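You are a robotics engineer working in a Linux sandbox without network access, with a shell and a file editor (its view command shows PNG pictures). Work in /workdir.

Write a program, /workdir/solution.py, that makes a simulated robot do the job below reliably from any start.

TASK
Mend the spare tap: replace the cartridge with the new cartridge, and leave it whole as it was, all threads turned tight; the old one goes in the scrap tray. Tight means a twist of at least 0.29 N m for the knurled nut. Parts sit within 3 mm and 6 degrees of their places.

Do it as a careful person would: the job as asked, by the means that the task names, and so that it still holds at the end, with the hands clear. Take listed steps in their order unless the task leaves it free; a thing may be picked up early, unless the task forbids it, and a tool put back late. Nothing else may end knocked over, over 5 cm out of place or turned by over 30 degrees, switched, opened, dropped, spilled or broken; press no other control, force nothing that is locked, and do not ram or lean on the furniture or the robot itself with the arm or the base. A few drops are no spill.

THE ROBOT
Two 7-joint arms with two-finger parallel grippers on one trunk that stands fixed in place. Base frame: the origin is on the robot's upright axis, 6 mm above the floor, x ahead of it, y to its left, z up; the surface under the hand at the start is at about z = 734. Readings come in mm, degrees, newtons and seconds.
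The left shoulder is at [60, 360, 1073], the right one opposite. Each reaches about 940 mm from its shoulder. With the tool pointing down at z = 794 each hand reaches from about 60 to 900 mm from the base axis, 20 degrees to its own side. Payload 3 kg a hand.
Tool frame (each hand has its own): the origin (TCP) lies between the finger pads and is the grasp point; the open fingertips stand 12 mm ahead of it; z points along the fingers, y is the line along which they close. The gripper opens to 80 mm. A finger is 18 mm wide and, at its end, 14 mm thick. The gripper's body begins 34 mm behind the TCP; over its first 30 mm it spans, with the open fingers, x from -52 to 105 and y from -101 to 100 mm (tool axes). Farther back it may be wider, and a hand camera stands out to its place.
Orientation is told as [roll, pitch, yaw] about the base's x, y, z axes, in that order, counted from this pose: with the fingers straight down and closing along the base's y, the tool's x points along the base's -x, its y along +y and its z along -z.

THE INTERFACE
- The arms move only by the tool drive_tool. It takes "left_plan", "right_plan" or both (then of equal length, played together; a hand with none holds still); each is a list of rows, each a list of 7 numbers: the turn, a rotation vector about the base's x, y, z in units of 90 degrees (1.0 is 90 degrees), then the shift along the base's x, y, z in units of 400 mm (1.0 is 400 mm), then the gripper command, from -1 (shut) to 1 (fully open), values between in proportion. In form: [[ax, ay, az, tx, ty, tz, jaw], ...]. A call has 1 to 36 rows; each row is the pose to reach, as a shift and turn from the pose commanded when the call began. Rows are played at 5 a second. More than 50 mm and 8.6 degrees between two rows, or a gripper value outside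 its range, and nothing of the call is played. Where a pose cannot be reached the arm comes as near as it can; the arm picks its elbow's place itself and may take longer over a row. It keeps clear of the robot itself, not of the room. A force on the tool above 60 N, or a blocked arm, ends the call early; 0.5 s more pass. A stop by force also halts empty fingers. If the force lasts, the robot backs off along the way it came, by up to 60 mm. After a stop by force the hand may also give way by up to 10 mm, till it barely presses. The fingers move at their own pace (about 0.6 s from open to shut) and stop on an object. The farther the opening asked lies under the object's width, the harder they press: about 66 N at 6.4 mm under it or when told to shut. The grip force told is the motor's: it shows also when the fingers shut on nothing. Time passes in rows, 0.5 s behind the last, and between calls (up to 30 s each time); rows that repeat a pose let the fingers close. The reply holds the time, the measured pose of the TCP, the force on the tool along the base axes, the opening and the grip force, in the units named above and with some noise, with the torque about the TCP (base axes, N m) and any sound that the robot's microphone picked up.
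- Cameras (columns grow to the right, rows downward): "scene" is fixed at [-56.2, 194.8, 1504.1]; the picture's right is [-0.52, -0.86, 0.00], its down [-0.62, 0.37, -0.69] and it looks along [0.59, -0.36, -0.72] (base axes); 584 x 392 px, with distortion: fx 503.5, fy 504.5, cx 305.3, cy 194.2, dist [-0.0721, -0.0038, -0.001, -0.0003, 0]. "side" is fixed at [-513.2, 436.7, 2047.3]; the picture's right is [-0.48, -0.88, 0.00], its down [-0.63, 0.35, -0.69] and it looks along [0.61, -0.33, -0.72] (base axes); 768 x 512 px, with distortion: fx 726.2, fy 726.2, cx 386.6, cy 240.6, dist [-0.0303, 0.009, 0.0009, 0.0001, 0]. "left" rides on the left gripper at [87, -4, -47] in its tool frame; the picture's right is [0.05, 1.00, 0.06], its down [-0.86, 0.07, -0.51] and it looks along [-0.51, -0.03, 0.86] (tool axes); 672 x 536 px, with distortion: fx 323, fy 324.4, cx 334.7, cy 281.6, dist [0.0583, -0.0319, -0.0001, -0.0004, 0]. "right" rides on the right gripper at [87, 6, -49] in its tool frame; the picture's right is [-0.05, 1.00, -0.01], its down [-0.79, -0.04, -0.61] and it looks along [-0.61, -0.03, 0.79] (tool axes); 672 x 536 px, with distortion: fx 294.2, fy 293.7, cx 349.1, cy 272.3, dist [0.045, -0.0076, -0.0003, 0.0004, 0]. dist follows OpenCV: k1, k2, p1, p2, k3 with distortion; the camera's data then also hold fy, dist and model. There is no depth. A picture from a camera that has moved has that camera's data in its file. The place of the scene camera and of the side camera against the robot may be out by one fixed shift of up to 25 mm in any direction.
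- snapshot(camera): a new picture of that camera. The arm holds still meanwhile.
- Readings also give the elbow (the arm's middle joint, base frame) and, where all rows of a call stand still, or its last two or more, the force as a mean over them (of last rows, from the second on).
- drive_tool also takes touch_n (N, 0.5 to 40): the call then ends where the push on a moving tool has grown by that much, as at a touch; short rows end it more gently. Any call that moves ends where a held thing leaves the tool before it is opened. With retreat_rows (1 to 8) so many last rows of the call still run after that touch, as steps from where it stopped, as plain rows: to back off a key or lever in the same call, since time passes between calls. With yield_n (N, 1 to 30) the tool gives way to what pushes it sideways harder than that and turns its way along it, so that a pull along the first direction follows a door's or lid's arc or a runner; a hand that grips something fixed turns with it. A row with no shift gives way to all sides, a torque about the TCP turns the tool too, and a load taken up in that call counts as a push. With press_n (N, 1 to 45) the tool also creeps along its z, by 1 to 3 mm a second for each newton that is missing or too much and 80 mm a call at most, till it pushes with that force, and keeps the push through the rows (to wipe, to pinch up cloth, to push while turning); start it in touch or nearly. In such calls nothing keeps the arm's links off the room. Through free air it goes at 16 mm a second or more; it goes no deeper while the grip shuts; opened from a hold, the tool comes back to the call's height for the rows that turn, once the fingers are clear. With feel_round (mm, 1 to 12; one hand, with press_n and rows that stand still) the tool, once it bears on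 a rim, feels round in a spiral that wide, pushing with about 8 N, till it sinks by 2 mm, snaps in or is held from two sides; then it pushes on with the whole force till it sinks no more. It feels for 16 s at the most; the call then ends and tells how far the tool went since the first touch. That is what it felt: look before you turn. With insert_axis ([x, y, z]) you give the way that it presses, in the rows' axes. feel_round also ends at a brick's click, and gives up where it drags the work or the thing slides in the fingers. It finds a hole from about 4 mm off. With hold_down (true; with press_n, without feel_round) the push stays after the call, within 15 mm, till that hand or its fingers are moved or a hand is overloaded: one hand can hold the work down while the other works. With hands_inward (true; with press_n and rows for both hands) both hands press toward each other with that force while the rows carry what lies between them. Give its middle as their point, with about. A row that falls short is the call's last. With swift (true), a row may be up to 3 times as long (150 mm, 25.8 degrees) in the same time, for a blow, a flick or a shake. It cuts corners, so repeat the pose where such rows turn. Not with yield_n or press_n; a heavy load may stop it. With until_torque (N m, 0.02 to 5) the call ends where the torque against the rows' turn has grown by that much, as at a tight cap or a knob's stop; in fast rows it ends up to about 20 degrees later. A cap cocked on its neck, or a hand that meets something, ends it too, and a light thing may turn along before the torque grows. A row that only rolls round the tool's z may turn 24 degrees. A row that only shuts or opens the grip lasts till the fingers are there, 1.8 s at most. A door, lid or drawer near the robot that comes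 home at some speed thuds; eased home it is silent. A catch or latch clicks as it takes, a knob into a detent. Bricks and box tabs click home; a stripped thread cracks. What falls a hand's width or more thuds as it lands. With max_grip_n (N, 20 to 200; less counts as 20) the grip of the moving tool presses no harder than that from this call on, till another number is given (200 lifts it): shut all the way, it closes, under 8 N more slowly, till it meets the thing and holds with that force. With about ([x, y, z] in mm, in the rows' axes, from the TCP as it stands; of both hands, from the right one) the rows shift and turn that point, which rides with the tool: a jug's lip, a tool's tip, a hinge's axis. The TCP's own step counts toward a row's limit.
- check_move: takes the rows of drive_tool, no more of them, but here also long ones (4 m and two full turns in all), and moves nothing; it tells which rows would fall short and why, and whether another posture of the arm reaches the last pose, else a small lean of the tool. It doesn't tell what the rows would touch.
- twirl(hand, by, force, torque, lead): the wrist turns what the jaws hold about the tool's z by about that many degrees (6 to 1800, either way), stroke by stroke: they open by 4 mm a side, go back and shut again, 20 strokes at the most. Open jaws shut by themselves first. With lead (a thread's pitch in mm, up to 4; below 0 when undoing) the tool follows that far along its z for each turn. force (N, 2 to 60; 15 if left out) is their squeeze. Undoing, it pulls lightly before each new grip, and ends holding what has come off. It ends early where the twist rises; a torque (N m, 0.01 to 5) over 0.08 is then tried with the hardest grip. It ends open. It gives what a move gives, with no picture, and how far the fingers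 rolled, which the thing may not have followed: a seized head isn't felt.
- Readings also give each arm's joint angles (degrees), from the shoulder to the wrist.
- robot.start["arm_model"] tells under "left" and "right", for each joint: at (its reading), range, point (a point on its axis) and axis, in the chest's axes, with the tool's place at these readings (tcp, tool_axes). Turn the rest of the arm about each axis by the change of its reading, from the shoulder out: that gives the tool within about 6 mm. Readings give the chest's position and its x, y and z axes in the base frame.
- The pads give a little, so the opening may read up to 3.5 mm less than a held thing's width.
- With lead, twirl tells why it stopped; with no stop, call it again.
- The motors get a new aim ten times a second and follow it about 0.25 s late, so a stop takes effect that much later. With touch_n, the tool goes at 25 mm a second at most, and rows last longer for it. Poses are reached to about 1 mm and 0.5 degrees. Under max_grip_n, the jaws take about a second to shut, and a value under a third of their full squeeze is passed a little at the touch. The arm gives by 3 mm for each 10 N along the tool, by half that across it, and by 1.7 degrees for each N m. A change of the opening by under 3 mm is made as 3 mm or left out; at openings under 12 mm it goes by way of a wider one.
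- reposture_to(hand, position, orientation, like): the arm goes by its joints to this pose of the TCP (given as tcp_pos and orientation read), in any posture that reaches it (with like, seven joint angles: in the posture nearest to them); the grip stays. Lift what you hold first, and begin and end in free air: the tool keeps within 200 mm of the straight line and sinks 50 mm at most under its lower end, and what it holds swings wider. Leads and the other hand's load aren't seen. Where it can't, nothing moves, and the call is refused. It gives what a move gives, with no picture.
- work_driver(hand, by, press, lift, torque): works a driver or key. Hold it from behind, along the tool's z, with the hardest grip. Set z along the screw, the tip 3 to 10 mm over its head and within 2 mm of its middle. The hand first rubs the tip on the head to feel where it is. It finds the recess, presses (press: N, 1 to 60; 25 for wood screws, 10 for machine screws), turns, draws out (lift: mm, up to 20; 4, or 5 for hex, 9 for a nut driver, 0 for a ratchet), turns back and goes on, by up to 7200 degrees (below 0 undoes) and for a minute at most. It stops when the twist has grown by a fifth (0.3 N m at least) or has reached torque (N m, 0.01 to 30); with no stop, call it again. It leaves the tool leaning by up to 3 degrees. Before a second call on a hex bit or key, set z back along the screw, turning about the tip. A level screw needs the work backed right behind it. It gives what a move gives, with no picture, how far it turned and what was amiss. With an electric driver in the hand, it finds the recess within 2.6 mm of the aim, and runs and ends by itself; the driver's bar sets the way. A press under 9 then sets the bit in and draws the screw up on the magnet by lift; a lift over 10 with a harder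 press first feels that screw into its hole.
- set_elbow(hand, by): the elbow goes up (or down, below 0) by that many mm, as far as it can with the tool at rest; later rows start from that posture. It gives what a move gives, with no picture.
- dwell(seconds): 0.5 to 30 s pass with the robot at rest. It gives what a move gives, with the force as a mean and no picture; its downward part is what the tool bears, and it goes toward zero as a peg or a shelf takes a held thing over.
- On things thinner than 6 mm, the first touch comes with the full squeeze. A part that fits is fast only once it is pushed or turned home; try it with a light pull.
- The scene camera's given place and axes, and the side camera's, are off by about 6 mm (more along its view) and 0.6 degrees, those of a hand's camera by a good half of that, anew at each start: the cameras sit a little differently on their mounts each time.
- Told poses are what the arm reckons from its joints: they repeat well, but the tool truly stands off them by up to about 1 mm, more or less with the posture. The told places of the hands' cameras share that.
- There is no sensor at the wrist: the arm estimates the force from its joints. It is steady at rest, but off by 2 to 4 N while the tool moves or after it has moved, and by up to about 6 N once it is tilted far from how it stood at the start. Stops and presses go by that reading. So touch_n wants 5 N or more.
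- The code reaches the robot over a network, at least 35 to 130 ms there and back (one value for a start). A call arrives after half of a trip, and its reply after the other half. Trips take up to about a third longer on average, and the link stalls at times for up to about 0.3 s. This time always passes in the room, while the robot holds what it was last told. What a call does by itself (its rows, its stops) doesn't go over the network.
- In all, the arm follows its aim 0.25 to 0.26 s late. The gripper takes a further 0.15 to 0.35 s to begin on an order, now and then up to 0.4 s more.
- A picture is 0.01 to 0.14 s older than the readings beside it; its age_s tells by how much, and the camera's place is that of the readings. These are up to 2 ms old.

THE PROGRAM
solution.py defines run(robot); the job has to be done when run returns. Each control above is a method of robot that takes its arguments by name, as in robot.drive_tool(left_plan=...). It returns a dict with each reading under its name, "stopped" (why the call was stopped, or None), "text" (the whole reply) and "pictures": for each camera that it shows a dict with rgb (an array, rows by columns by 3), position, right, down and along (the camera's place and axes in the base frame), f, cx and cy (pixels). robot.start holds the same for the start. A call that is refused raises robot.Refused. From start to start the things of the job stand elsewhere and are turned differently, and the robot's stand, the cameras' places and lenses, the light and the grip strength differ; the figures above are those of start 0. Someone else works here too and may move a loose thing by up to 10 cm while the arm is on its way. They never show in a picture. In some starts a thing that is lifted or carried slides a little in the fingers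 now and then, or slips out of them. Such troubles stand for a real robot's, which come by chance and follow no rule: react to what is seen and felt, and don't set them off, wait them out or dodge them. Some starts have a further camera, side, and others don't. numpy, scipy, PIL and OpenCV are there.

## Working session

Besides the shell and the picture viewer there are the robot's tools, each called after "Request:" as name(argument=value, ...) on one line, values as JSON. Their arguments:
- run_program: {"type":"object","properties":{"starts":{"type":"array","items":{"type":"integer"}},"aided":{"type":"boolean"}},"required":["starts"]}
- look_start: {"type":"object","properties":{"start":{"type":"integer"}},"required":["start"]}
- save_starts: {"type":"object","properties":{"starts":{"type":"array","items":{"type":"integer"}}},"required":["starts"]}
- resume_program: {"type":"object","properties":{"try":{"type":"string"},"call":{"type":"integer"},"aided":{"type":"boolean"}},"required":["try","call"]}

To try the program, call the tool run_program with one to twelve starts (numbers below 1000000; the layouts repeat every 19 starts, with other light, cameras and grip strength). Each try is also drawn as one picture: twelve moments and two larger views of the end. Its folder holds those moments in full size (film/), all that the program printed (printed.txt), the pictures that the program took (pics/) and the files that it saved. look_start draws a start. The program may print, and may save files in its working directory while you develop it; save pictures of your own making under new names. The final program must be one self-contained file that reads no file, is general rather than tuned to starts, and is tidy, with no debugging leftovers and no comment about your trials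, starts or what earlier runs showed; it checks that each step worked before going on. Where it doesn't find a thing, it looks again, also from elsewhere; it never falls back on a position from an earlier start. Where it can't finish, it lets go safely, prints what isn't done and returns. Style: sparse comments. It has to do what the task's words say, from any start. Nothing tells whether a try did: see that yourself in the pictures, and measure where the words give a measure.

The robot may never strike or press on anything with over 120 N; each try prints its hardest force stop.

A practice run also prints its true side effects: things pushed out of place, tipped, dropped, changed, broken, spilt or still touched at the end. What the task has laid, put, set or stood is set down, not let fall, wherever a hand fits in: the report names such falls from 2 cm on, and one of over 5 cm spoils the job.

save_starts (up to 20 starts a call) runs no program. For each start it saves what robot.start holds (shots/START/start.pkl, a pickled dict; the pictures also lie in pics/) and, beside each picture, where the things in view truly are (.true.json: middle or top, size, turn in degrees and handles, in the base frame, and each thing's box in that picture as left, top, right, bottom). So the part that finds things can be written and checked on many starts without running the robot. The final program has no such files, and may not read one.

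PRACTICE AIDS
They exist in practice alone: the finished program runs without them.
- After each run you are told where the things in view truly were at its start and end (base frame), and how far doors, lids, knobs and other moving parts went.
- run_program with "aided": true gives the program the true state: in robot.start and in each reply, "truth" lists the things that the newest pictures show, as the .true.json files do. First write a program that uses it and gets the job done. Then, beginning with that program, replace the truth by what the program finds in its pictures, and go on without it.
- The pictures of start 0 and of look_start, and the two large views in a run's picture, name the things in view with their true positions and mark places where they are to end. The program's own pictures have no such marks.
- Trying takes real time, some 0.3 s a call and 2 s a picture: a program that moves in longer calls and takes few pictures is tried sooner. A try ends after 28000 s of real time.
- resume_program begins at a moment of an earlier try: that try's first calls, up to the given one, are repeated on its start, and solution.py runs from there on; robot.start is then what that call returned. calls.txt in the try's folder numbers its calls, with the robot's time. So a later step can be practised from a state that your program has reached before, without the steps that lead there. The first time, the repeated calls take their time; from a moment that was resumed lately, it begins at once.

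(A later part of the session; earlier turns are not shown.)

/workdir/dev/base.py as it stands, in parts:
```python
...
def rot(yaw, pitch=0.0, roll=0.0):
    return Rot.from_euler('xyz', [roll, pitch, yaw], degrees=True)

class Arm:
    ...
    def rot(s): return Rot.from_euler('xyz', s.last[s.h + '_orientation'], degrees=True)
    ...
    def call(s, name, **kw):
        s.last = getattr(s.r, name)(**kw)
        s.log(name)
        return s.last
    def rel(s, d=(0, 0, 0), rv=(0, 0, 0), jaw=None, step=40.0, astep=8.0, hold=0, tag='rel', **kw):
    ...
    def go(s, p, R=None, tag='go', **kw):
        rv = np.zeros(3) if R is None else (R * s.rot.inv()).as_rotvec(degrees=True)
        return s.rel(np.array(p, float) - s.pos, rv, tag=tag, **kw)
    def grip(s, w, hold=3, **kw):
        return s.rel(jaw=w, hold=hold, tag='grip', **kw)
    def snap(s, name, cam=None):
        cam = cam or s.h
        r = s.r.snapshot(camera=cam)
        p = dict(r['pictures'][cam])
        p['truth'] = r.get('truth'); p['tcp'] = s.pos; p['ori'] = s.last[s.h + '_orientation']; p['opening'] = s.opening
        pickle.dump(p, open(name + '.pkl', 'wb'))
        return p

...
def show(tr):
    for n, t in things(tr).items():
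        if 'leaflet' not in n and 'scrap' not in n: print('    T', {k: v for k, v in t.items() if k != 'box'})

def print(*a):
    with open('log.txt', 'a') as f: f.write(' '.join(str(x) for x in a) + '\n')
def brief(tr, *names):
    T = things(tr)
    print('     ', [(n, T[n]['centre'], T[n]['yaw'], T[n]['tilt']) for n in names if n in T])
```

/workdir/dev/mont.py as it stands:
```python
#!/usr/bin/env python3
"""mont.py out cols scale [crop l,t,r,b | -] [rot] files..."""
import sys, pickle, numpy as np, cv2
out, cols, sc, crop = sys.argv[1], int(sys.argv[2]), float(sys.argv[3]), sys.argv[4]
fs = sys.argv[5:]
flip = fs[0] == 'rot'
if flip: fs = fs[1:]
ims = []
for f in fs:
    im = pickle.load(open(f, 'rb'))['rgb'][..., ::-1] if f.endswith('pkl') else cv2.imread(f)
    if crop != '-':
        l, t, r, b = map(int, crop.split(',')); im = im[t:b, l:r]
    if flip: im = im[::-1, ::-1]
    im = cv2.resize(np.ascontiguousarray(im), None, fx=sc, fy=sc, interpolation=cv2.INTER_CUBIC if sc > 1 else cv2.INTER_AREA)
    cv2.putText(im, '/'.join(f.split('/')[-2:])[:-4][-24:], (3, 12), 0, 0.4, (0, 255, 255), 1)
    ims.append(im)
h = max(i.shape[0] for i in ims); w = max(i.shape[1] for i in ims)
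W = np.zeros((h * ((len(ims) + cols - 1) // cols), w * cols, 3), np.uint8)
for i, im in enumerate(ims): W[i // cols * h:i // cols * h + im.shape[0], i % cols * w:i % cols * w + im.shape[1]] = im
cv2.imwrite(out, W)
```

Request:
resume_program(try="006_start0", call=95, aided=true)

```text
start 0: the program ran to its end; ended at 230 s after 53 calls; force stops 0; side effects: mx worn was dropped, not set down; picture: runs/007_start0/film.png
truly, at the start (base frame, mm): new cartridge middle [444.0, 90.0, 773.0], turned 89.0 degrees; cover dome middle [448.0, -40.0, 838.0], turned -83.0 degrees; mixer handle middle [415.0, -44.0, 879.0], turned -83.0 degrees; scrap top [496.0, -176.0, 738.0], turned -88.0 degrees; spare tap leaflet middle [698.0, 37.0, 867.0], turned -65.0 degrees; palm brush middle [410.0, -367.0, 769.0], turned -88.0 degrees; scrap tray middle [496.0, -176.0, 746.0], turned -88.0 degrees; pink soap bottle middle [646.0, -334.0, 783.0], turned -78.0 degrees; pink pump head middle [542.0, -385.0, 745.0], turned -64.0 degrees; green soap bottle middle [613.0, -425.0, 783.0], turned -81.0 degrees; cream gift box right lid wing middle [494.0, 356.0, 736.0], turned to 0.0 degrees (shut 90.0, open 0.0); cream gift box right back ear middle [410.0, 334.0, 736.0], turned to 0.0 degrees (shut 90.0, open 0.0); drip grid middle [461.0, -584.0, 746.0], turned -55.0 degrees
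truly, at the end (base frame, mm): new cartridge middle [444.0, 90.0, 773.0], turned 89.0 degrees; thrust ring middle [370.0, 70.0, 739.0], turned -83.0 degrees; knurled nut middle [521.0, 140.0, 753.0], turned -100.0 degrees; cover dome middle [451.0, 170.0, 758.0], turned -83.0 degrees; mixer handle middle [347.0, 156.0, 751.0], turned -83.0 degrees; cartridge middle [470.0, -98.0, 774.0], turned -120.0 degrees; scrap top [497.0, -181.0, 738.0], turned -88.0 degrees; scrap tray middle [497.0, -181.0, 746.0], turned -88.0 degrees; spare tap leaflet middle [701.0, 37.0, 867.0], turned -66.0 degrees; palm brush middle [410.0, -367.0, 769.0], turned -88.0 degrees; pink soap bottle middle [646.0, -334.0, 783.0], turned -78.0 degrees; pink pump head middle [542.0, -385.0, 745.0], turned -64.0 degrees; green soap bottle middle [613.0, -425.0, 783.0], turned -81.0 degrees; cream gift box right inner wall middle [335.0, 253.0, 736.0], turned to 0.0 degrees (shut 90.0, open 0.0); cream gift box right wall top middle [331.0, 284.0, 736.0], turned to 0.0 degrees (shut 90.0, open 0.0); cream gift box right back ear middle [410.0, 334.0, 736.0], turned to 0.0 degrees (shut 90.0, open 0.0)
truly, parts that move: cream gift box right lid wing turns from 90 (shut) to 0 (open) degrees: 0 at the start, 0 to 0 on the way, 0 at the end; cream gift box right back ear turns from 90 (shut) to 0 (open) degrees: 0 at the start, 0 to 0 on the way, 0 at the end; cream gift box right inner wall turns from 90 (shut) to 0 (open) degrees: 0 at the start, 0 to 0 on the way, 0 at the end; cream gift box right wall top turns from 90 (shut) to 0 (open) degrees: 0 at the start, 0 to 0 on the way, 0 at the end; cream gift box right outer wall turns from 90 (shut) to 0 (open) degrees: -0 at the start, -0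 to -0 on the way, -0 at the end; cream gift box lid turns from 90 (shut) to 0 (open) degrees: -0 at the start, -0 to -0 on the way, -0 at the end
```

```bash
cd /workdir; R=$(ls -d runs/* | tail -1); echo $R; grep -v "new cart\|handle\|dome\|nut" $R/log.txt | grep -v "^\[go.*\[\]$" | sed 's/ j7=[-0-9.]*//; s/ T=\[[^]]*\]//' | cut -c1-200 | tail -62; tail -2 $R/calls.txt;  dev/mont.py my/b.png 4 1 130,170,550,536 rot $R/n4.pkl $R/r[0234].pkl $R/c[01235].pkl $R/b[01].pkl
```

```text
runs/007_start0
[rel] t=172.6 p=[520.4, 139.9, 762.7] o=[-0.1, 0.1, 6.9] F=[-2.7, -1.6, 0.0] w=47.0 g=66.2 ["stopped in row 9 (left hand): the force on the tool changed by as much as was asked; the commanded pose now
[grip] t=174.4 p=[520.4, 139.8, 762.7] o=[-0.1, 0.1, 6.9] F=[-2.9, -1.4, 0.1] w=70.0 g=0.1 []
[rel] t=175.5 p=[520.2, 140.3, 813.1] o=[-0.2, 0.0, 6.9] F=[-3.0, -0.7, -0.5] w=70.0 g=0.1 []
[grip] t=186.0 p=[448.5, -39.9, 853.7] o=[0.1, -0.1, 6.9] F=[-1.4, -1.0, -0.4] w=33.8 g=20.1 []
[rel] t=187.4 p=[448.6, -39.9, 857.9] o=[0.1, -0.1, 6.9] F=[-2.0, -0.7, -1.8] w=33.8 g=20.2 []
[rel] t=188.6 p=[448.4, -39.7, 861.8] o=[0.1, -0.1, 6.9] F=[-2.1, -0.6, -1.4] w=33.8 g=20.1 []
[rel] t=189.8 p=[448.0, -39.9, 865.3] o=[0.1, -0.1, 6.9] F=[-2.3, -1.9, 1.3] w=33.8 g=19.8 []
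[rel] t=191.2 p=[448.1, -40.0, 915.7] o=[0.1, -0.1, 6.9] F=[-1.8, -1.1, 1.0] w=33.8 g=20.7 []
    T {'name': 'thrust ring', 'centre': [448.0, -40.0, 906.0], 'size': [34.0, 34.0, 9.0], 'yaw': -83.0, 'tilt': 1, 'foot_top_z': [902.0, 911.0]}
    T {'name': 'cartridge', 'centre': [447.0, -40.0, 841.0], 'size': [34.0, 37.0, 77.0], 'yaw': -83.0, 'tilt': 1, 'foot_top_z': [802.0, 879.0]}
[rel] t=196.4 p=[370.3, 70.2, 748.3] o=[0.1, 0.1, 7.0] F=[-3.8, -1.3, -0.6] w=33.8 g=20.3 ["stopped in row 8 (left hand): the force on the tool changed by as much as was asked; the commanded pose now 
[grip] t=198.2 p=[370.3, 70.2, 748.3] o=[0.1, 0.1, 7.0] F=[-3.8, -1.5, -1.1] w=49.8 g=0.1 []
[rel] t=199.0 p=[370.8, 70.0, 787.9] o=[0.0, 0.1, 7.0] F=[-3.8, -0.3, -0.3] w=49.8 g=0.1 []
    T {'name': 'thrust ring', 'centre': [370.0, 70.0, 739.0], 'size': [34.0, 34.0, 9.0], 'yaw': -83.0, 'tilt': 0, 'foot_top_z': [734.0, 743.0]}
    T {'name': 'cartridge', 'centre': [447.0, -40.0, 841.0], 'size': [34.0, 37.0, 77.0], 'yaw': -83.0, 'tilt': 1, 'foot_top_z': [802.0, 879.0]}
[go] t=206.9 p=[447.9, -40.6, 844.6] o=[0.0, -0.1, 7.0] F=[-3.5, -1.1, -0.5] w=49.8 g=0.0 ["stopped in row 15 (left hand): the force on the tool changed by as much as was asked; the commanded pose now
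[grip] t=210.3 p=[448.2, -39.9, 868.6] o=[0.0, -0.1, 7.1] F=[-1.5, -0.3, 1.2] w=9.0 g=66.3 []
[rel] t=211.6 p=[447.9, -39.8, 871.6] o=[0.0, -0.1, 7.0] F=[-2.8, -0.3, -1.5] w=9.0 g=66.3 []
[rel] t=212.9 p=[448.2, -39.9, 876.7] o=[-0.1, -0.1, 7.1] F=[-2.5, -1.0, -2.3] w=9.0 g=66.1 []
[rel] t=214.1 p=[447.9, -39.9, 878.5] o=[0.0, 0.0, 7.0] F=[-3.5, -1.2, -7.3] w=9.0 g=66.4 []
[rel] t=215.3 p=[447.8, -39.8, 882.1] o=[-0.1, -0.1, 7.0] F=[-1.5, -3.2, -8.9] w=9.0 g=66.1 []
[rel] t=216.8 p=[448.1, -39.8, 934.9] o=[0.0, -0.1, 7.1] F=[-1.5, -2.2, -0.9] w=9.0 g=66.4 []
    T {'name': 'thrust ring', 'centre': [370.0, 70.0, 739.0], 'size': [34.0, 34.0, 9.0], 'yaw': -83.0, 'tilt': 0, 'foot_top_z': [734.0, 743.0]}
    T {'name': 'cartridge', 'centre': [447.0, -41.0, 907.0], 'size': [34.0, 37.0, 77.0], 'yaw': -83.0, 'tilt': 1, 'foot_top_z': [868.0, 945.0]}
[go] t=218.1 p=[474.7, -115.3, 930.4] o=[-1.0, -0.3, 6.7] F=[-5.2, 6.7, -2.8] w=9.0 g=66.5 ['left hand out of reach, approached as far as the arm can: row 3 (row 3: the arm would meet the other arm; s
[go] t=218.9 p=[474.8, -114.9, 930.4] o=[-1.0, -0.3, 6.7] F=[-5.4, 6.6, -3.5] w=9.0 g=66.2 ['left hand out of reach, approached as far as the arm can: row 1 (row 1: the arm would meet the other arm; s
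[rel] t=221.7 p=[475.1, -116.5, 902.3] o=[0.0, -0.1, 7.0] F=[-2.6, -1.7, -1.0] w=9.0 g=65.6 []
[grip] t=223.5 p=[475.2, -116.5, 902.3] o=[0.0, -0.1, 7.0] F=[-2.5, -1.7, -0.4] w=50.0 g=0.0 []
[rel] t=224.3 p=[473.9, -113.1, 934.3] o=[2.0, 0.4, 7.4] F=[-0.9, 2.2, -14.6] w=50.0 g=0.0 []
    T {'name': 'thrust ring', 'centre': [370.0, 70.0, 739.0], 'size': [34.0, 34.0, 9.0], 'yaw': -83.0, 'tilt': 0, 'foot_top_z': [734.0, 743.0]}
    T {'name': 'cartridge', 'centre': [470.0, -98.0, 774.0], 'size': [34.0, 37.0, 77.0], 'yaw': -120.0, 'tilt': 55, 'foot_top_z': [734.0, 815.0]}
[go] t=225.8 p=[474.2, -112.8, 934.6] o=[2.0, 0.6, 7.2] F=[-0.9, 2.1, -14.0] w=80.0 g=0.1 ['left hand out of reach, approached as far as the arm can: row 1 (row 1: the arm would meet the other arm; sh
147 229.8 s drive_tool
148 229.9 s snapshot
```

View /workdir/my/b.png

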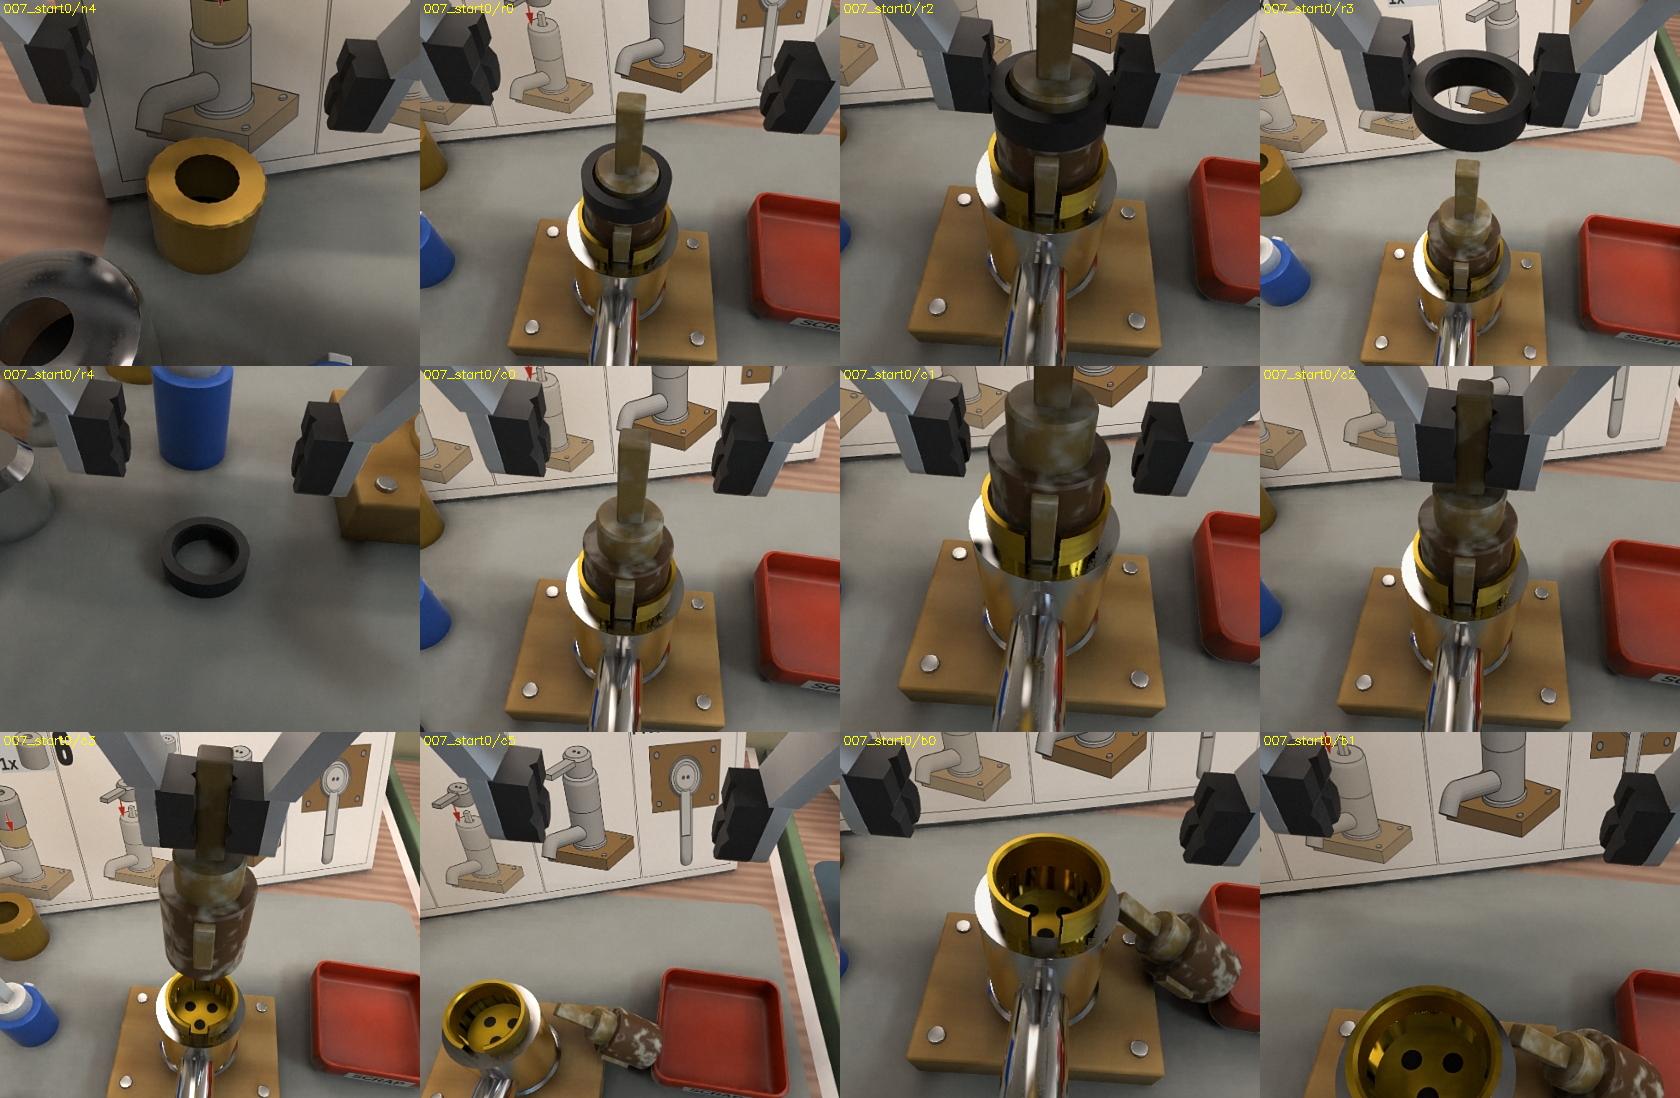

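```bash
cd /workdir; grep -n "216\.\|218\." runs/007_start0/calls.txt; cat > dev/e7.py <<'EOF'
def run(robot):
    b = Arm(robot, 'right'); b.go([350, -560, 1150])
    a = Arm(robot, 'left')
    x, y, yaw = 448.0, -40.1, 7
    a.go([496, -176, 930], rot(yaw)); a.go([496, -176, 825], rot(yaw)); a.snap('c4')
    a.rel([0, 0, -30], step=3, touch_n=6)
    a.grip(50); a.rel([0, 0, 40]); show(a.snap('c5')['truth'])
    a.go([496, -176, 900], rot(yaw), jaw=60); a.go([442.5, 90, 900], rot(-90)); a.go([442.5, 90, 900], rot(-181));
    a.go([442.5, 90, 830], rot(-181), hold=2, jaw=30); a.snap('k0')
    a.go([442.5, 90, 801], rot(-181), hold=2); a.grip(0); a.snap('k1')
    a.rel([0, 0, 120]); a.go([x, y, 920], rot(-90)); a.go([x, y, 920], rot(yaw)); a.go([x, y, 902], rot(yaw), hold=2); brief(a.snap('k2')['truth'], 'new cartridge')
    a.rel([0, 0, -40], step=2, touch_n=8); brief(a.snap('k3')['truth'], 'new cartridge')
    a.rel(hold=8, press_n=12); brief(a.snap('k4')['truth'], 'new cartridge')
    a.grip(50); a.rel([0, 0, 20], hold=2); brief(a.snap('k5')['truth'], 'new cartridge')
    a.go([x, y, 920], rot(yaw)); a.go([370, 70, 920], rot(yaw)); a.go([370, 70, 765], rot(yaw)); a.go([370, 70, 748], rot(yaw), hold=2)
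    a.grip(0, hold=6, max_grip_n=20); a.rel([0, 0, 170]); a.go([x, y, 920], rot(yaw)); a.go([x, y, 875], rot(yaw), hold=2); a.snap('r5')
    a.rel([0, 0, -30], step=2, touch_n=6); brief(a.snap('r6')['truth'], 'new cartridge', 'thrust ring')
    a.grip(62, max_grip_n=200); a.go([x, y, 930], rot(yaw)); a.go([521, 140, 930], rot(yaw)); a.go([521, 140, 790], rot(yaw)); a.go([521, 140, 763], rot(yaw), hold=2)
    a.grip(0); a.rel([0, 0, 170]); a.go([x, y, 930], rot(30)); a.go([x, y, 915], rot(30), hold=2);  a.go([x, y, 880], rot(30), touch_n=6); a.snap('n5')
    a.rel([0, 0, -40], step=2, touch_n=6); brief(a.snap('n6')['truth'], 'new cartridge', 'thrust ring', 'knurled nut')
    a.rel([0, 0, -2.5], hold=2)
    for s in range(7):
        for i in range(3):
            r = a.rel([0, 0, -0.25], rv=[0, 0, -60], hold=1, until_torque=0.5)
            brief(r['truth'], 'knurled nut')
            if r['stopped']: return
        a.grip(60); a.rel(rv=[0, 0, 180], astep=20, hold=2); a.grip(0)
EOF
cat dev/base.py dev/e7.py > solution.py
```

```text
134:134 216.8 s drive_tool
135:135 216.9 s snapshot
136:136 218.1 s drive_tool
137:137 218.9 s drive_tool
```

Request:
resume_program(try="007_start0", call=135, aided=true)

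```text
start 0: the program ran to its end; ended at 371 s after 86 calls; force stops 0; side effects: mx nut is still touched; picture: runs/008_start0/film.png
truly, at the start (base frame, mm): new cartridge middle [444.0, 90.0, 773.0], turned 89.0 degrees; cover dome middle [448.0, -40.0, 838.0], turned -83.0 degrees; mixer handle middle [415.0, -44.0, 879.0], turned -83.0 degrees; scrap top [496.0, -176.0, 738.0], turned -88.0 degrees; spare tap leaflet middle [698.0, 37.0, 867.0], turned -65.0 degrees; palm brush middle [410.0, -367.0, 769.0], turned -88.0 degrees; scrap tray middle [496.0, -176.0, 746.0], turned -88.0 degrees; pink soap bottle middle [646.0, -334.0, 783.0], turned -78.0 degrees; pink pump head middle [542.0, -385.0, 745.0], turned -64.0 degrees; green soap bottle middle [613.0, -425.0, 783.0], turned -81.0 degrees; cream gift box right lid wing middle [494.0, 356.0, 736.0], turned to 0.0 degrees (shut 90.0, open 0.0); cream gift box right back ear middle [410.0, 334.0, 736.0], turned to 0.0 degrees (shut 90.0, open 0.0); drip grid middle [461.0, -584.0, 746.0], turned -55.0 degrees
truly, at the end (base frame, mm): new cartridge middle [446.0, -41.0, 841.0], turned -84.0 degrees; thrust ring middle [447.0, -41.0, 845.0], turned -82.0 degrees; knurled nut middle [448.0, -40.0, 835.0], turned -35.0 degrees; cover dome middle [451.0, 170.0, 758.0], turned -83.0 degrees; mixer handle middle [347.0, 156.0, 751.0], turned -83.0 degrees; cartridge middle [494.0, -176.0, 777.0], turned -83.0 degrees; scrap top [496.0, -176.0, 738.0], turned -88.0 degrees; scrap tray middle [496.0, -176.0, 746.0], turned -88.0 degrees; spare tap leaflet middle [701.0, 37.0, 867.0], turned -66.0 degrees; cream gift box right inner wall middle [335.0, 253.0, 736.0], turned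 to 0.0 degrees (shut 90.0, open 0.0); palm brush middle [410.0, -367.0, 769.0], turned -88.0 degrees; pink soap bottle middle [646.0, -334.0, 783.0], turned -78.0 degrees; cream gift box right wall top middle [331.0, 284.0, 736.0], turned to 0.0 degrees (shut 90.0, open 0.0); pink pump head middle [542.0, -385.0, 745.0], turned -64.0 degrees; cream gift box right back ear middle [410.0, 334.0, 736.0], turned to 0.0 degrees (shut 90.0, open 0.0); cream gift box right outer wall middle [327.0, 317.0, 736.0], turned to -0.0 degrees (shut 90.0, open 0.0)
truly, parts that move: cream gift box right lid wing turns from 90 (shut) to 0 (open) degrees: 0 at the start, 0 to 0 on the way, 0 at the end; cream gift box right back ear turns from 90 (shut) to 0 (open) degrees: 0 at the start, 0 to 0 on the way, 0 at the end; cream gift box right inner wall turns from 90 (shut) to 0 (open) degrees: 0 at the start, 0 to 0 on the way, 0 at the end; cream gift box right wall top turns from 90 (shut) to 0 (open) degrees: 0 at the start, 0 to 0 on the way, 0 at the end; cream gift box right outer wall turns from 90 (shut) to 0 (open) degrees: -0 at the start, -0 to -0 on the way, -0 at the end; cream gift box lid turns from 90 (shut) to 0 (open) degrees: -0 at the start, -0 to -0 on the way, -0 at the end; cream gift box back wall turns from 90 (shut) to 0 (open) degrees: -0 at the start, -0 to -0 on the way, -0 at the end; cream gift box right front ear turns from 90 (shut) to 0 (open) degrees: -0 at the start, -0 to -0 on the way, -0 at the end
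```

```bash
cd /workdir; R=$(ls -d runs/* | tail -1); echo $R; grep -v "^    T" $R/log.txt | grep -v "^\[go.*\[\]$" | sed 's/ j7=[-0-9.]*//; s/knurled //; s/(left hand): the force.*//' | cut -c1-200 | tail -82; tail -2 $R/calls.txt;  dev/mont.py my/b.png 4 1 130,170,550,536 rot $R/c5.pkl $R/k[025].pkl $R/r[56].pkl $R/n[56].pkl
```

```text
runs/008_start0
[rel] t=224.7 p=[495.9, -175.9, 804.7] o=[0.0, -0.1, 7.1] F=[-1.5, -1.2, 0.4] T=[0.15, -0.3, 0.03] w=9.0 g=66.0 ["stopped in row 9 
[grip] t=226.5 p=[495.9, -175.9, 804.7] o=[0.0, -0.2, 7.1] F=[-1.6, -1.0, 0.8] T=[0.13, -0.28, 0.03] w=50.0 g=0.0 []
[rel] t=227.3 p=[494.7, -175.8, 844.3] o=[0.1, -0.1, 7.0] F=[-2.6, -2.0, -1.7] T=[0.39, -0.37, 0.08] w=50.0 g=0.1 []
[grip] t=240.2 p=[443.6, 90.4, 801.6] o=[-0.1, 0.1, 178.8] F=[-2.3, -1.7, -1.9] T=[0.4, -0.16, 0.04] w=9.0 g=66.2 []
[rel] t=241.6 p=[443.3, 90.2, 921.6] o=[-0.2, 0.0, 178.9] F=[-1.7, -1.7, -1.1] T=[0.25, -0.17, -0.09] w=9.0 g=65.5 []
      [('new cartridge', [448.0, -41.0, 873.0], -83.0, 0)]
[rel] t=251.6 p=[447.3, -40.4, 890.2] o=[0.2, -0.2, 7.2] F=[-3.6, -1.5, 0.5] T=[0.39, -0.32, 0.14] w=9.0 g=66.3 ["stopped in row 9 
      [('new cartridge', [447.0, -41.0, 862.0], -83.0, 0)]
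[rel] t=254.1 p=[447.4, -40.3, 877.2] o=[0.0, 0.1, 7.1] F=[-5.2, -2.9, 4.6] T=[0.39, -0.22, 0.04] w=9.0 g=66.0 []
      [('new cartridge', [447.0, -41.0, 849.0], -83.0, 0)]
[grip] t=256.5 p=[447.4, -40.2, 877.1] o=[0.0, 0.1, 7.2] F=[-2.9, -3.2, 0.5] T=[0.37, -0.31, 0.06] w=50.0 g=0.0 []
[rel] t=257.7 p=[447.9, -40.6, 894.8] o=[0.0, 0.1, 7.1] F=[-3.1, -0.2, 0.7] T=[0.0, -0.36, 0.04] w=50.0 g=0.1 []
      [('new cartridge', [447.0, -41.0, 849.0], -83.0, 0)]
[grip] t=266.1 p=[370.1, 69.8, 748.5] o=[0.2, 0.3, 7.1] F=[-3.1, -1.6, -1.2] T=[0.21, -0.23, 0.09] w=33.8 g=19.8 []
[rel] t=267.8 p=[370.1, 70.4, 917.8] o=[0.2, 0.2, 7.2] F=[-2.5, -2.0, -1.0] T=[0.2, -0.14, 0.27] w=33.8 g=19.5 []
[rel] t=273.4 p=[448.4, -40.2, 861.6] o=[-0.3, -0.3, 7.1] F=[-3.9, -1.2, 0.7] T=[0.32, -0.45, 0.0] w=33.8 g=20.1 ["stopped in row 9 
      [('new cartridge', [447.0, -41.0, 848.0], -83.0, 0), ('thrust ring', [449.0, -41.0, 852.0], -83.0, 1)]
[grip] t=275.3 p=[448.4, -40.2, 861.6] o=[-0.3, -0.3, 7.1] F=[-3.9, -1.3, 0.7] T=[0.32, -0.45, 0.0] w=61.8 g=0.0 []
[grip] t=282.4 p=[521.1, 140.1, 763.8] o=[-0.1, -0.1, 6.7] F=[-5.8, -0.1, -0.1] T=[0.22, -0.63, 0.09] w=47.0 g=65.8 []
[rel] t=284.0 p=[520.5, 140.8, 933.6] o=[-0.1, -0.1, 6.7] F=[-1.5, -0.6, -1.8] T=[0.25, -0.3, -0.06] w=47.0 g=66.3 []
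[rel] t=293.1 p=[447.7, -40.4, 850.8] o=[-0.1, -0.2, 30.5] F=[-1.7, -2.5, -1.9] T=[0.39, -0.21, 0.3] w=47.0 g=65.9 ["stopped in row 17 
      [('new cartridge', [446.0, -41.0, 845.0], -83.0, 0), ('thrust ring', [448.0, -41.0, 849.0], -83.0, 0), ('nut', [448.0, -40.0, 839.0], -76.0, 0)]
[rel] t=294.5 p=[447.7, -40.4, 850.8] o=[-0.1, -0.2, 30.5] F=[-2.9, -1.3, 3.1] T=[0.41, -0.2, 0.29] w=47.0 g=65.8 []
[rel] t=296.9 p=[447.7, -40.3, 850.6] o=[-0.1, -0.1, -29.7] F=[-4.8, 3.5, 3.5] T=[0.04, -0.19, 0.18] w=47.0 g=66.1 []
      [('nut', [448.0, -40.0, 839.0], -136.0, 0)]
[rel] t=299.3 p=[447.8, -40.2, 850.3] o=[-0.1, -0.1, -89.8] F=[-5.1, 0.7, 3.6] T=[0.28, -0.31, 0.14] w=47.0 g=66.0 []
      [('nut', [448.0, -40.0, 839.0], 164.0, 0)]
[rel] t=301.8 p=[448.0, -39.9, 849.8] o=[-0.1, -0.2, -150.0] F=[-3.8, -1.0, 4.0] T=[0.3, -0.4, 0.01] w=47.0 g=65.7 []
      [('nut', [448.0, -40.0, 839.0], 103.0, 0)]
[grip] t=303.6 p=[447.8, -40.1, 848.8] o=[-0.1, -0.2, -150.0] F=[-3.6, -1.5, 1.3] T=[0.23, -0.29, 0.01] w=60.0 g=0.0 []
[rel] t=306.4 p=[448.0, -40.3, 848.6] o=[-0.3, -0.3, 30.0] F=[-3.6, -0.6, 0.0] T=[0.17, -0.4, 0.0] w=60.0 g=0.1 []
[grip] t=308.2 p=[447.9, -40.1, 848.6] o=[-0.2, -0.3, 30.0] F=[-3.0, -1.0, 0.1] T=[0.23, -0.31, 0.0] w=47.0 g=65.9 []
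[rel] t=310.6 p=[447.9, -40.4, 848.3] o=[-0.2, -0.3, -29.8] F=[-2.3, -0.7, -0.1] T=[0.12, -0.25, 0.12] w=47.0 g=66.4 []
      [('nut', [448.0, -40.0, 838.0], 43.0, 0)]
[rel] t=313.0 p=[447.8, -40.4, 848.1] o=[-0.2, -0.3, -89.8] F=[-1.4, -1.9, 0.5] T=[0.37, -0.23, 0.11] w=47.0 g=66.0 []
      [('nut', [448.0, -40.0, 838.0], -17.0, 0)]
[rel] t=315.4 p=[447.6, -40.2, 847.9] o=[-0.3, -0.3, -150.0] F=[-5.2, -1.2, 0.7] T=[0.44, -0.32, 0.07] w=47.0 g=66.0 []
      [('nut', [448.0, -40.0, 838.0], -77.0, 0)]
[grip] t=317.1 p=[447.8, -40.3, 847.8] o=[-0.2, -0.3, -149.8] F=[-2.2, -1.7, -0.1] T=[0.26, -0.13, 0.07] w=60.0 g=0.1 []
[rel] t=319.9 p=[447.8, -40.5, 848.0] o=[0.1, -0.5, 30.3] F=[-2.5, -2.4, -1.8] T=[0.46, -0.29, -0.06] w=60.0 g=0.0 []
[grip] t=321.7 p=[447.7, -40.2, 848.1] o=[0.2, -0.5, 30.3] F=[-4.9, -0.7, -0.6] T=[0.47, -0.3, 0.07] w=47.0 g=66.5 []
[rel] t=324.1 p=[447.7, -40.1, 847.8] o=[0.2, -0.4, -29.9] F=[-3.3, 0.4, 2.2] T=[0.41, -0.12, 0.19] w=47.0 g=66.2 []
      [('nut', [448.0, -40.0, 838.0], -137.0, 0)]
[rel] t=326.6 p=[447.9, -39.9, 847.2] o=[0.2, -0.4, -90.0] F=[-3.1, 0.5, 0.0] T=[-0.01, -0.36, -0.04] w=47.0 g=65.8 []
      [('nut', [448.0, -40.0, 837.0], 163.0, 0)]
[rel] t=329.0 p=[448.0, -40.0, 847.0] o=[0.1, -0.4, -150.0] F=[-2.4, -3.6, 0.4] T=[0.48, -0.26, 0.1] w=47.0 g=66.2 []
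      [('nut', [448.0, -40.0, 837.0], 103.0, 0)]
[grip] t=330.8 p=[448.0, -40.0, 847.0] o=[0.1, -0.4, -149.9] F=[-2.5, -4.1, 0.3] T=[0.46, -0.26, 0.15] w=60.0 g=0.1 []
[rel] t=333.6 p=[447.9, -40.2, 847.0] o=[-0.3, -0.3, 30.4] F=[-3.9, 0.8, -0.7] T=[0.03, -0.49, 0.04] w=60.0 g=0.1 []
[grip] t=335.4 p=[447.8, -40.1, 847.0] o=[-0.2, -0.3, 30.4] F=[-3.3, 0.1, -0.7] T=[0.13, -0.42, 0.16] w=47.0 g=65.9 []
[rel] t=337.9 p=[447.8, -40.0, 846.7] o=[-0.2, -0.3, -30.1] F=[-4.2, 0.1, -0.1] T=[0.31, -0.33, 0.23] w=47.0 g=65.8 []
      [('nut', [448.0, -40.0, 837.0], 43.0, 0)]
[rel] t=340.3 p=[447.8, -40.2, 846.7] o=[-0.2, -0.3, -89.8] F=[-6.2, -2.3, 2.2] T=[0.44, -0.38, -0.03] w=47.0 g=66.2 []
      [('nut', [448.0, -40.0, 837.0], -17.0, 0)]
[rel] t=343.1 p=[447.9, -40.2, 846.5] o=[-0.2, -0.3, -149.9] F=[-2.3, -0.9, 1.8] T=[0.12, -0.27, -0.05] w=47.0 g=65.8 []
      [('nut', [448.0, -40.0, 836.0], -77.0, 0)]
[grip] t=344.9 p=[447.9, -40.2, 846.5] o=[-0.2, -0.3, -149.9] F=[-3.0, -1.3, 1.9] T=[0.23, -0.24, 0.09] w=60.0 g=0.0 []
[rel] t=347.8 p=[447.9, -40.7, 846.4] o=[-0.2, -0.5, 30.0] F=[-1.2, -1.1, 0.6] T=[0.04, -0.01, -0.05] w=60.0 g=0.1 []
[grip] t=349.6 p=[447.7, -40.2, 846.4] o=[0.0, -0.5, 30.0] F=[-1.0, -0.7, 0.2] T=[0.1, -0.26, -0.11] w=47.0 g=65.8 []
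[rel] t=353.2 p=[447.7, -40.3, 846.2] o=[0.0, -0.5, -29.8] F=[-3.3, -1.5, 0.1] T=[0.41, -0.32, 0.0] w=47.0 g=65.7 []
      [('nut', [448.0, -40.0, 836.0], -138.0, 0)]
[rel] t=355.6 p=[447.6, -40.3, 845.9] o=[-0.1, -0.5, -89.7] F=[-2.0, -2.6, 0.4] T=[0.48, -0.2, 0.02] w=47.0 g=66.4 []
      [('nut', [448.0, -40.0, 836.0], 162.0, 0)]
[rel] t=358.1 p=[447.6, -40.0, 845.6] o=[-0.1, -0.5, -149.9] F=[-2.3, -2.4, -0.1] T=[0.41, -0.17, -0.01] w=47.0 g=65.9 []
      [('nut', [448.0, -40.0, 836.0], 102.0, 0)]
[grip] t=359.7 p=[447.6, -40.0, 845.6] o=[-0.1, -0.5, -149.8] F=[-2.4, -2.7, -0.1] T=[0.43, -0.18, 0.03] w=60.0 g=0.0 []
[rel] t=362.5 p=[448.5, -40.5, 846.1] o=[-0.2, -0.3, 30.2] F=[-3.6, -1.0, 0.4] T=[0.23, -0.33, 0.06] w=60.0 g=0.1 []
[grip] t=364.3 p=[448.0, -40.1, 846.0] o=[-0.1, -0.3, 30.2] F=[-2.4, -0.5, 0.3] T=[0.16, -0.27, 0.04] w=47.0 g=66.2 []
[rel] t=366.8 p=[447.9, -40.1, 845.7] o=[-0.1, -0.3, -29.7] F=[-2.2, -0.5, -0.8] T=[0.27, -0.27, 0.18] w=47.0 g=66.3 []
      [('nut', [448.0, -40.0, 835.0], 42.0, 0)]
[rel] t=369.2 p=[447.9, -40.2, 845.5] o=[-0.1, -0.3, -89.7] F=[-3.0, -1.4, 1.1] T=[0.31, -0.32, 0.27] w=47.0 g=65.8 []
      [('nut', [448.0, -40.0, 835.0], -18.0, 0)]
[rel] t=370.7 p=[447.8, -40.4, 845.5] o=[0.0, -0.1, -113.4] F=[-1.3, -3.4, 0.5] T=[0.42, -0.15, -0.06] w=47.2 g=66.0 ['stopped in row 5 (left hand): the torque grew by the amount asked; the commanded 
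      [('nut', [448.0, -40.0, 835.0], -35.0, 0)]
220 369.2 s drive_tool
221 370.7 s drive_tool
```

View /workdir/my/b.png

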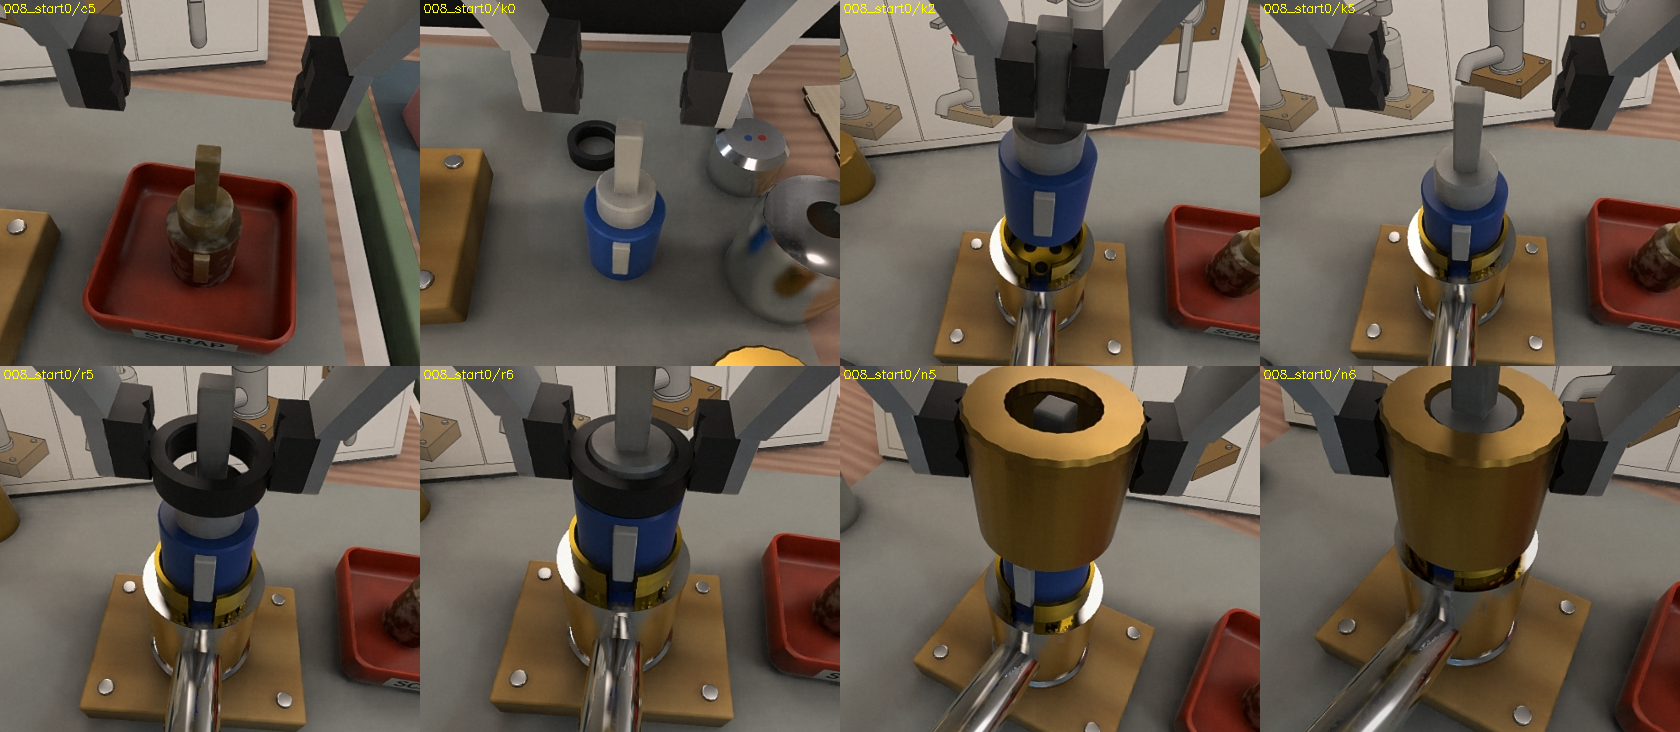

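```bash
cd /workdir; cat > dev/e8.py <<'EOF'
def run(robot):
    a = Arm(robot, 'left')
    a.call('dwell', seconds=3)
    a.call('dwell', seconds=3)
    a.call('dwell', seconds=0.5)
    a.call('dwell', seconds=0.5)
    print(a.last['text'])
    for i in range(34):
        r = a.rel(rv=[0, 0, -1 if i < 26 else -4], hold=5)
        brief(r['truth'], 'knurled nut')
    print(a.last['text'])
EOF
cat dev/base.py dev/e8.py > solution.py
```

```text
(no output)
```

Request:
resume_program(try="008_start0", call=220, aided=true)

```text
start 0: the program ran to its end; ended at 441 s after 38 calls; force stops 0; side effects: mx nut is still touched; picture: runs/009_start0/film.png
truly, at the start (base frame, mm): new cartridge middle [444.0, 90.0, 773.0], turned 89.0 degrees; cover dome middle [448.0, -40.0, 838.0], turned -83.0 degrees; mixer handle middle [415.0, -44.0, 879.0], turned -83.0 degrees; scrap top [496.0, -176.0, 738.0], turned -88.0 degrees; spare tap leaflet middle [698.0, 37.0, 867.0], turned -65.0 degrees; palm brush middle [410.0, -367.0, 769.0], turned -88.0 degrees; scrap tray middle [496.0, -176.0, 746.0], turned -88.0 degrees; pink soap bottle middle [646.0, -334.0, 783.0], turned -78.0 degrees; pink pump head middle [542.0, -385.0, 745.0], turned -64.0 degrees; green soap bottle middle [613.0, -425.0, 783.0], turned -81.0 degrees; cream gift box right lid wing middle [494.0, 356.0, 736.0], turned to 0.0 degrees (shut 90.0, open 0.0); cream gift box right back ear middle [410.0, 334.0, 736.0], turned to 0.0 degrees (shut 90.0, open 0.0); drip grid middle [461.0, -584.0, 746.0], turned -55.0 degrees
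truly, at the end (base frame, mm): new cartridge middle [446.0, -41.0, 841.0], turned -84.0 degrees; thrust ring middle [447.0, -40.0, 845.0], turned -82.0 degrees; knurled nut middle [448.0, -40.0, 835.0], turned -40.0 degrees; cover dome middle [451.0, 170.0, 758.0], turned -83.0 degrees; mixer handle middle [347.0, 156.0, 751.0], turned -83.0 degrees; cartridge middle [494.0, -176.0, 777.0], turned -83.0 degrees; scrap top [496.0, -176.0, 738.0], turned -88.0 degrees; scrap tray middle [496.0, -176.0, 746.0], turned -88.0 degrees; spare tap leaflet middle [701.0, 37.0, 867.0], turned -66.0 degrees; cream gift box right inner wall middle [335.0, 253.0, 736.0], turned to 0.0 degrees (shut 90.0, open 0.0); palm brush middle [410.0, -367.0, 769.0], turned -88.0 degrees; pink soap bottle middle [646.0, -334.0, 783.0], turned -78.0 degrees; cream gift box right wall top middle [331.0, 284.0, 736.0], turned to 0.0 degrees (shut 90.0, open 0.0); pink pump head middle [542.0, -385.0, 745.0], turned -64.0 degrees; cream gift box right back ear middle [410.0, 334.0, 736.0], turned to 0.0 degrees (shut 90.0, open 0.0); cream gift box right outer wall middle [327.0, 317.0, 736.0], turned to -0.0 degrees (shut 90.0, open 0.0)
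truly, parts that move: cream gift box right lid wing turns from 90 (shut) to 0 (open) degrees: 0 at the start, 0 to 0 on the way, 0 at the end; cream gift box right back ear turns from 90 (shut) to 0 (open) degrees: 0 at the start, 0 to 0 on the way, 0 at the end; cream gift box right inner wall turns from 90 (shut) to 0 (open) degrees: 0 at the start, 0 to 0 on the way, 0 at the end; cream gift box right wall top turns from 90 (shut) to 0 (open) degrees: 0 at the start, 0 to 0 on the way, 0 at the end; cream gift box right outer wall turns from 90 (shut) to 0 (open) degrees: -0 at the start, -0 to -0 on the way, -0 at the end; cream gift box back wall turns from 90 (shut) to 0 (open) degrees: -0 at the start, -0 to -0 on the way, -0 at the end; cream gift box lid turns from 90 (shut) to 0 (open) degrees: -0 at the start, -0 to -0 on the way, -0 at the end; cream gift box tuck flap turns from 90 (shut) to 0 (open) degrees: -0 at the start, -0 to -0 on the way, -0 at the end
```

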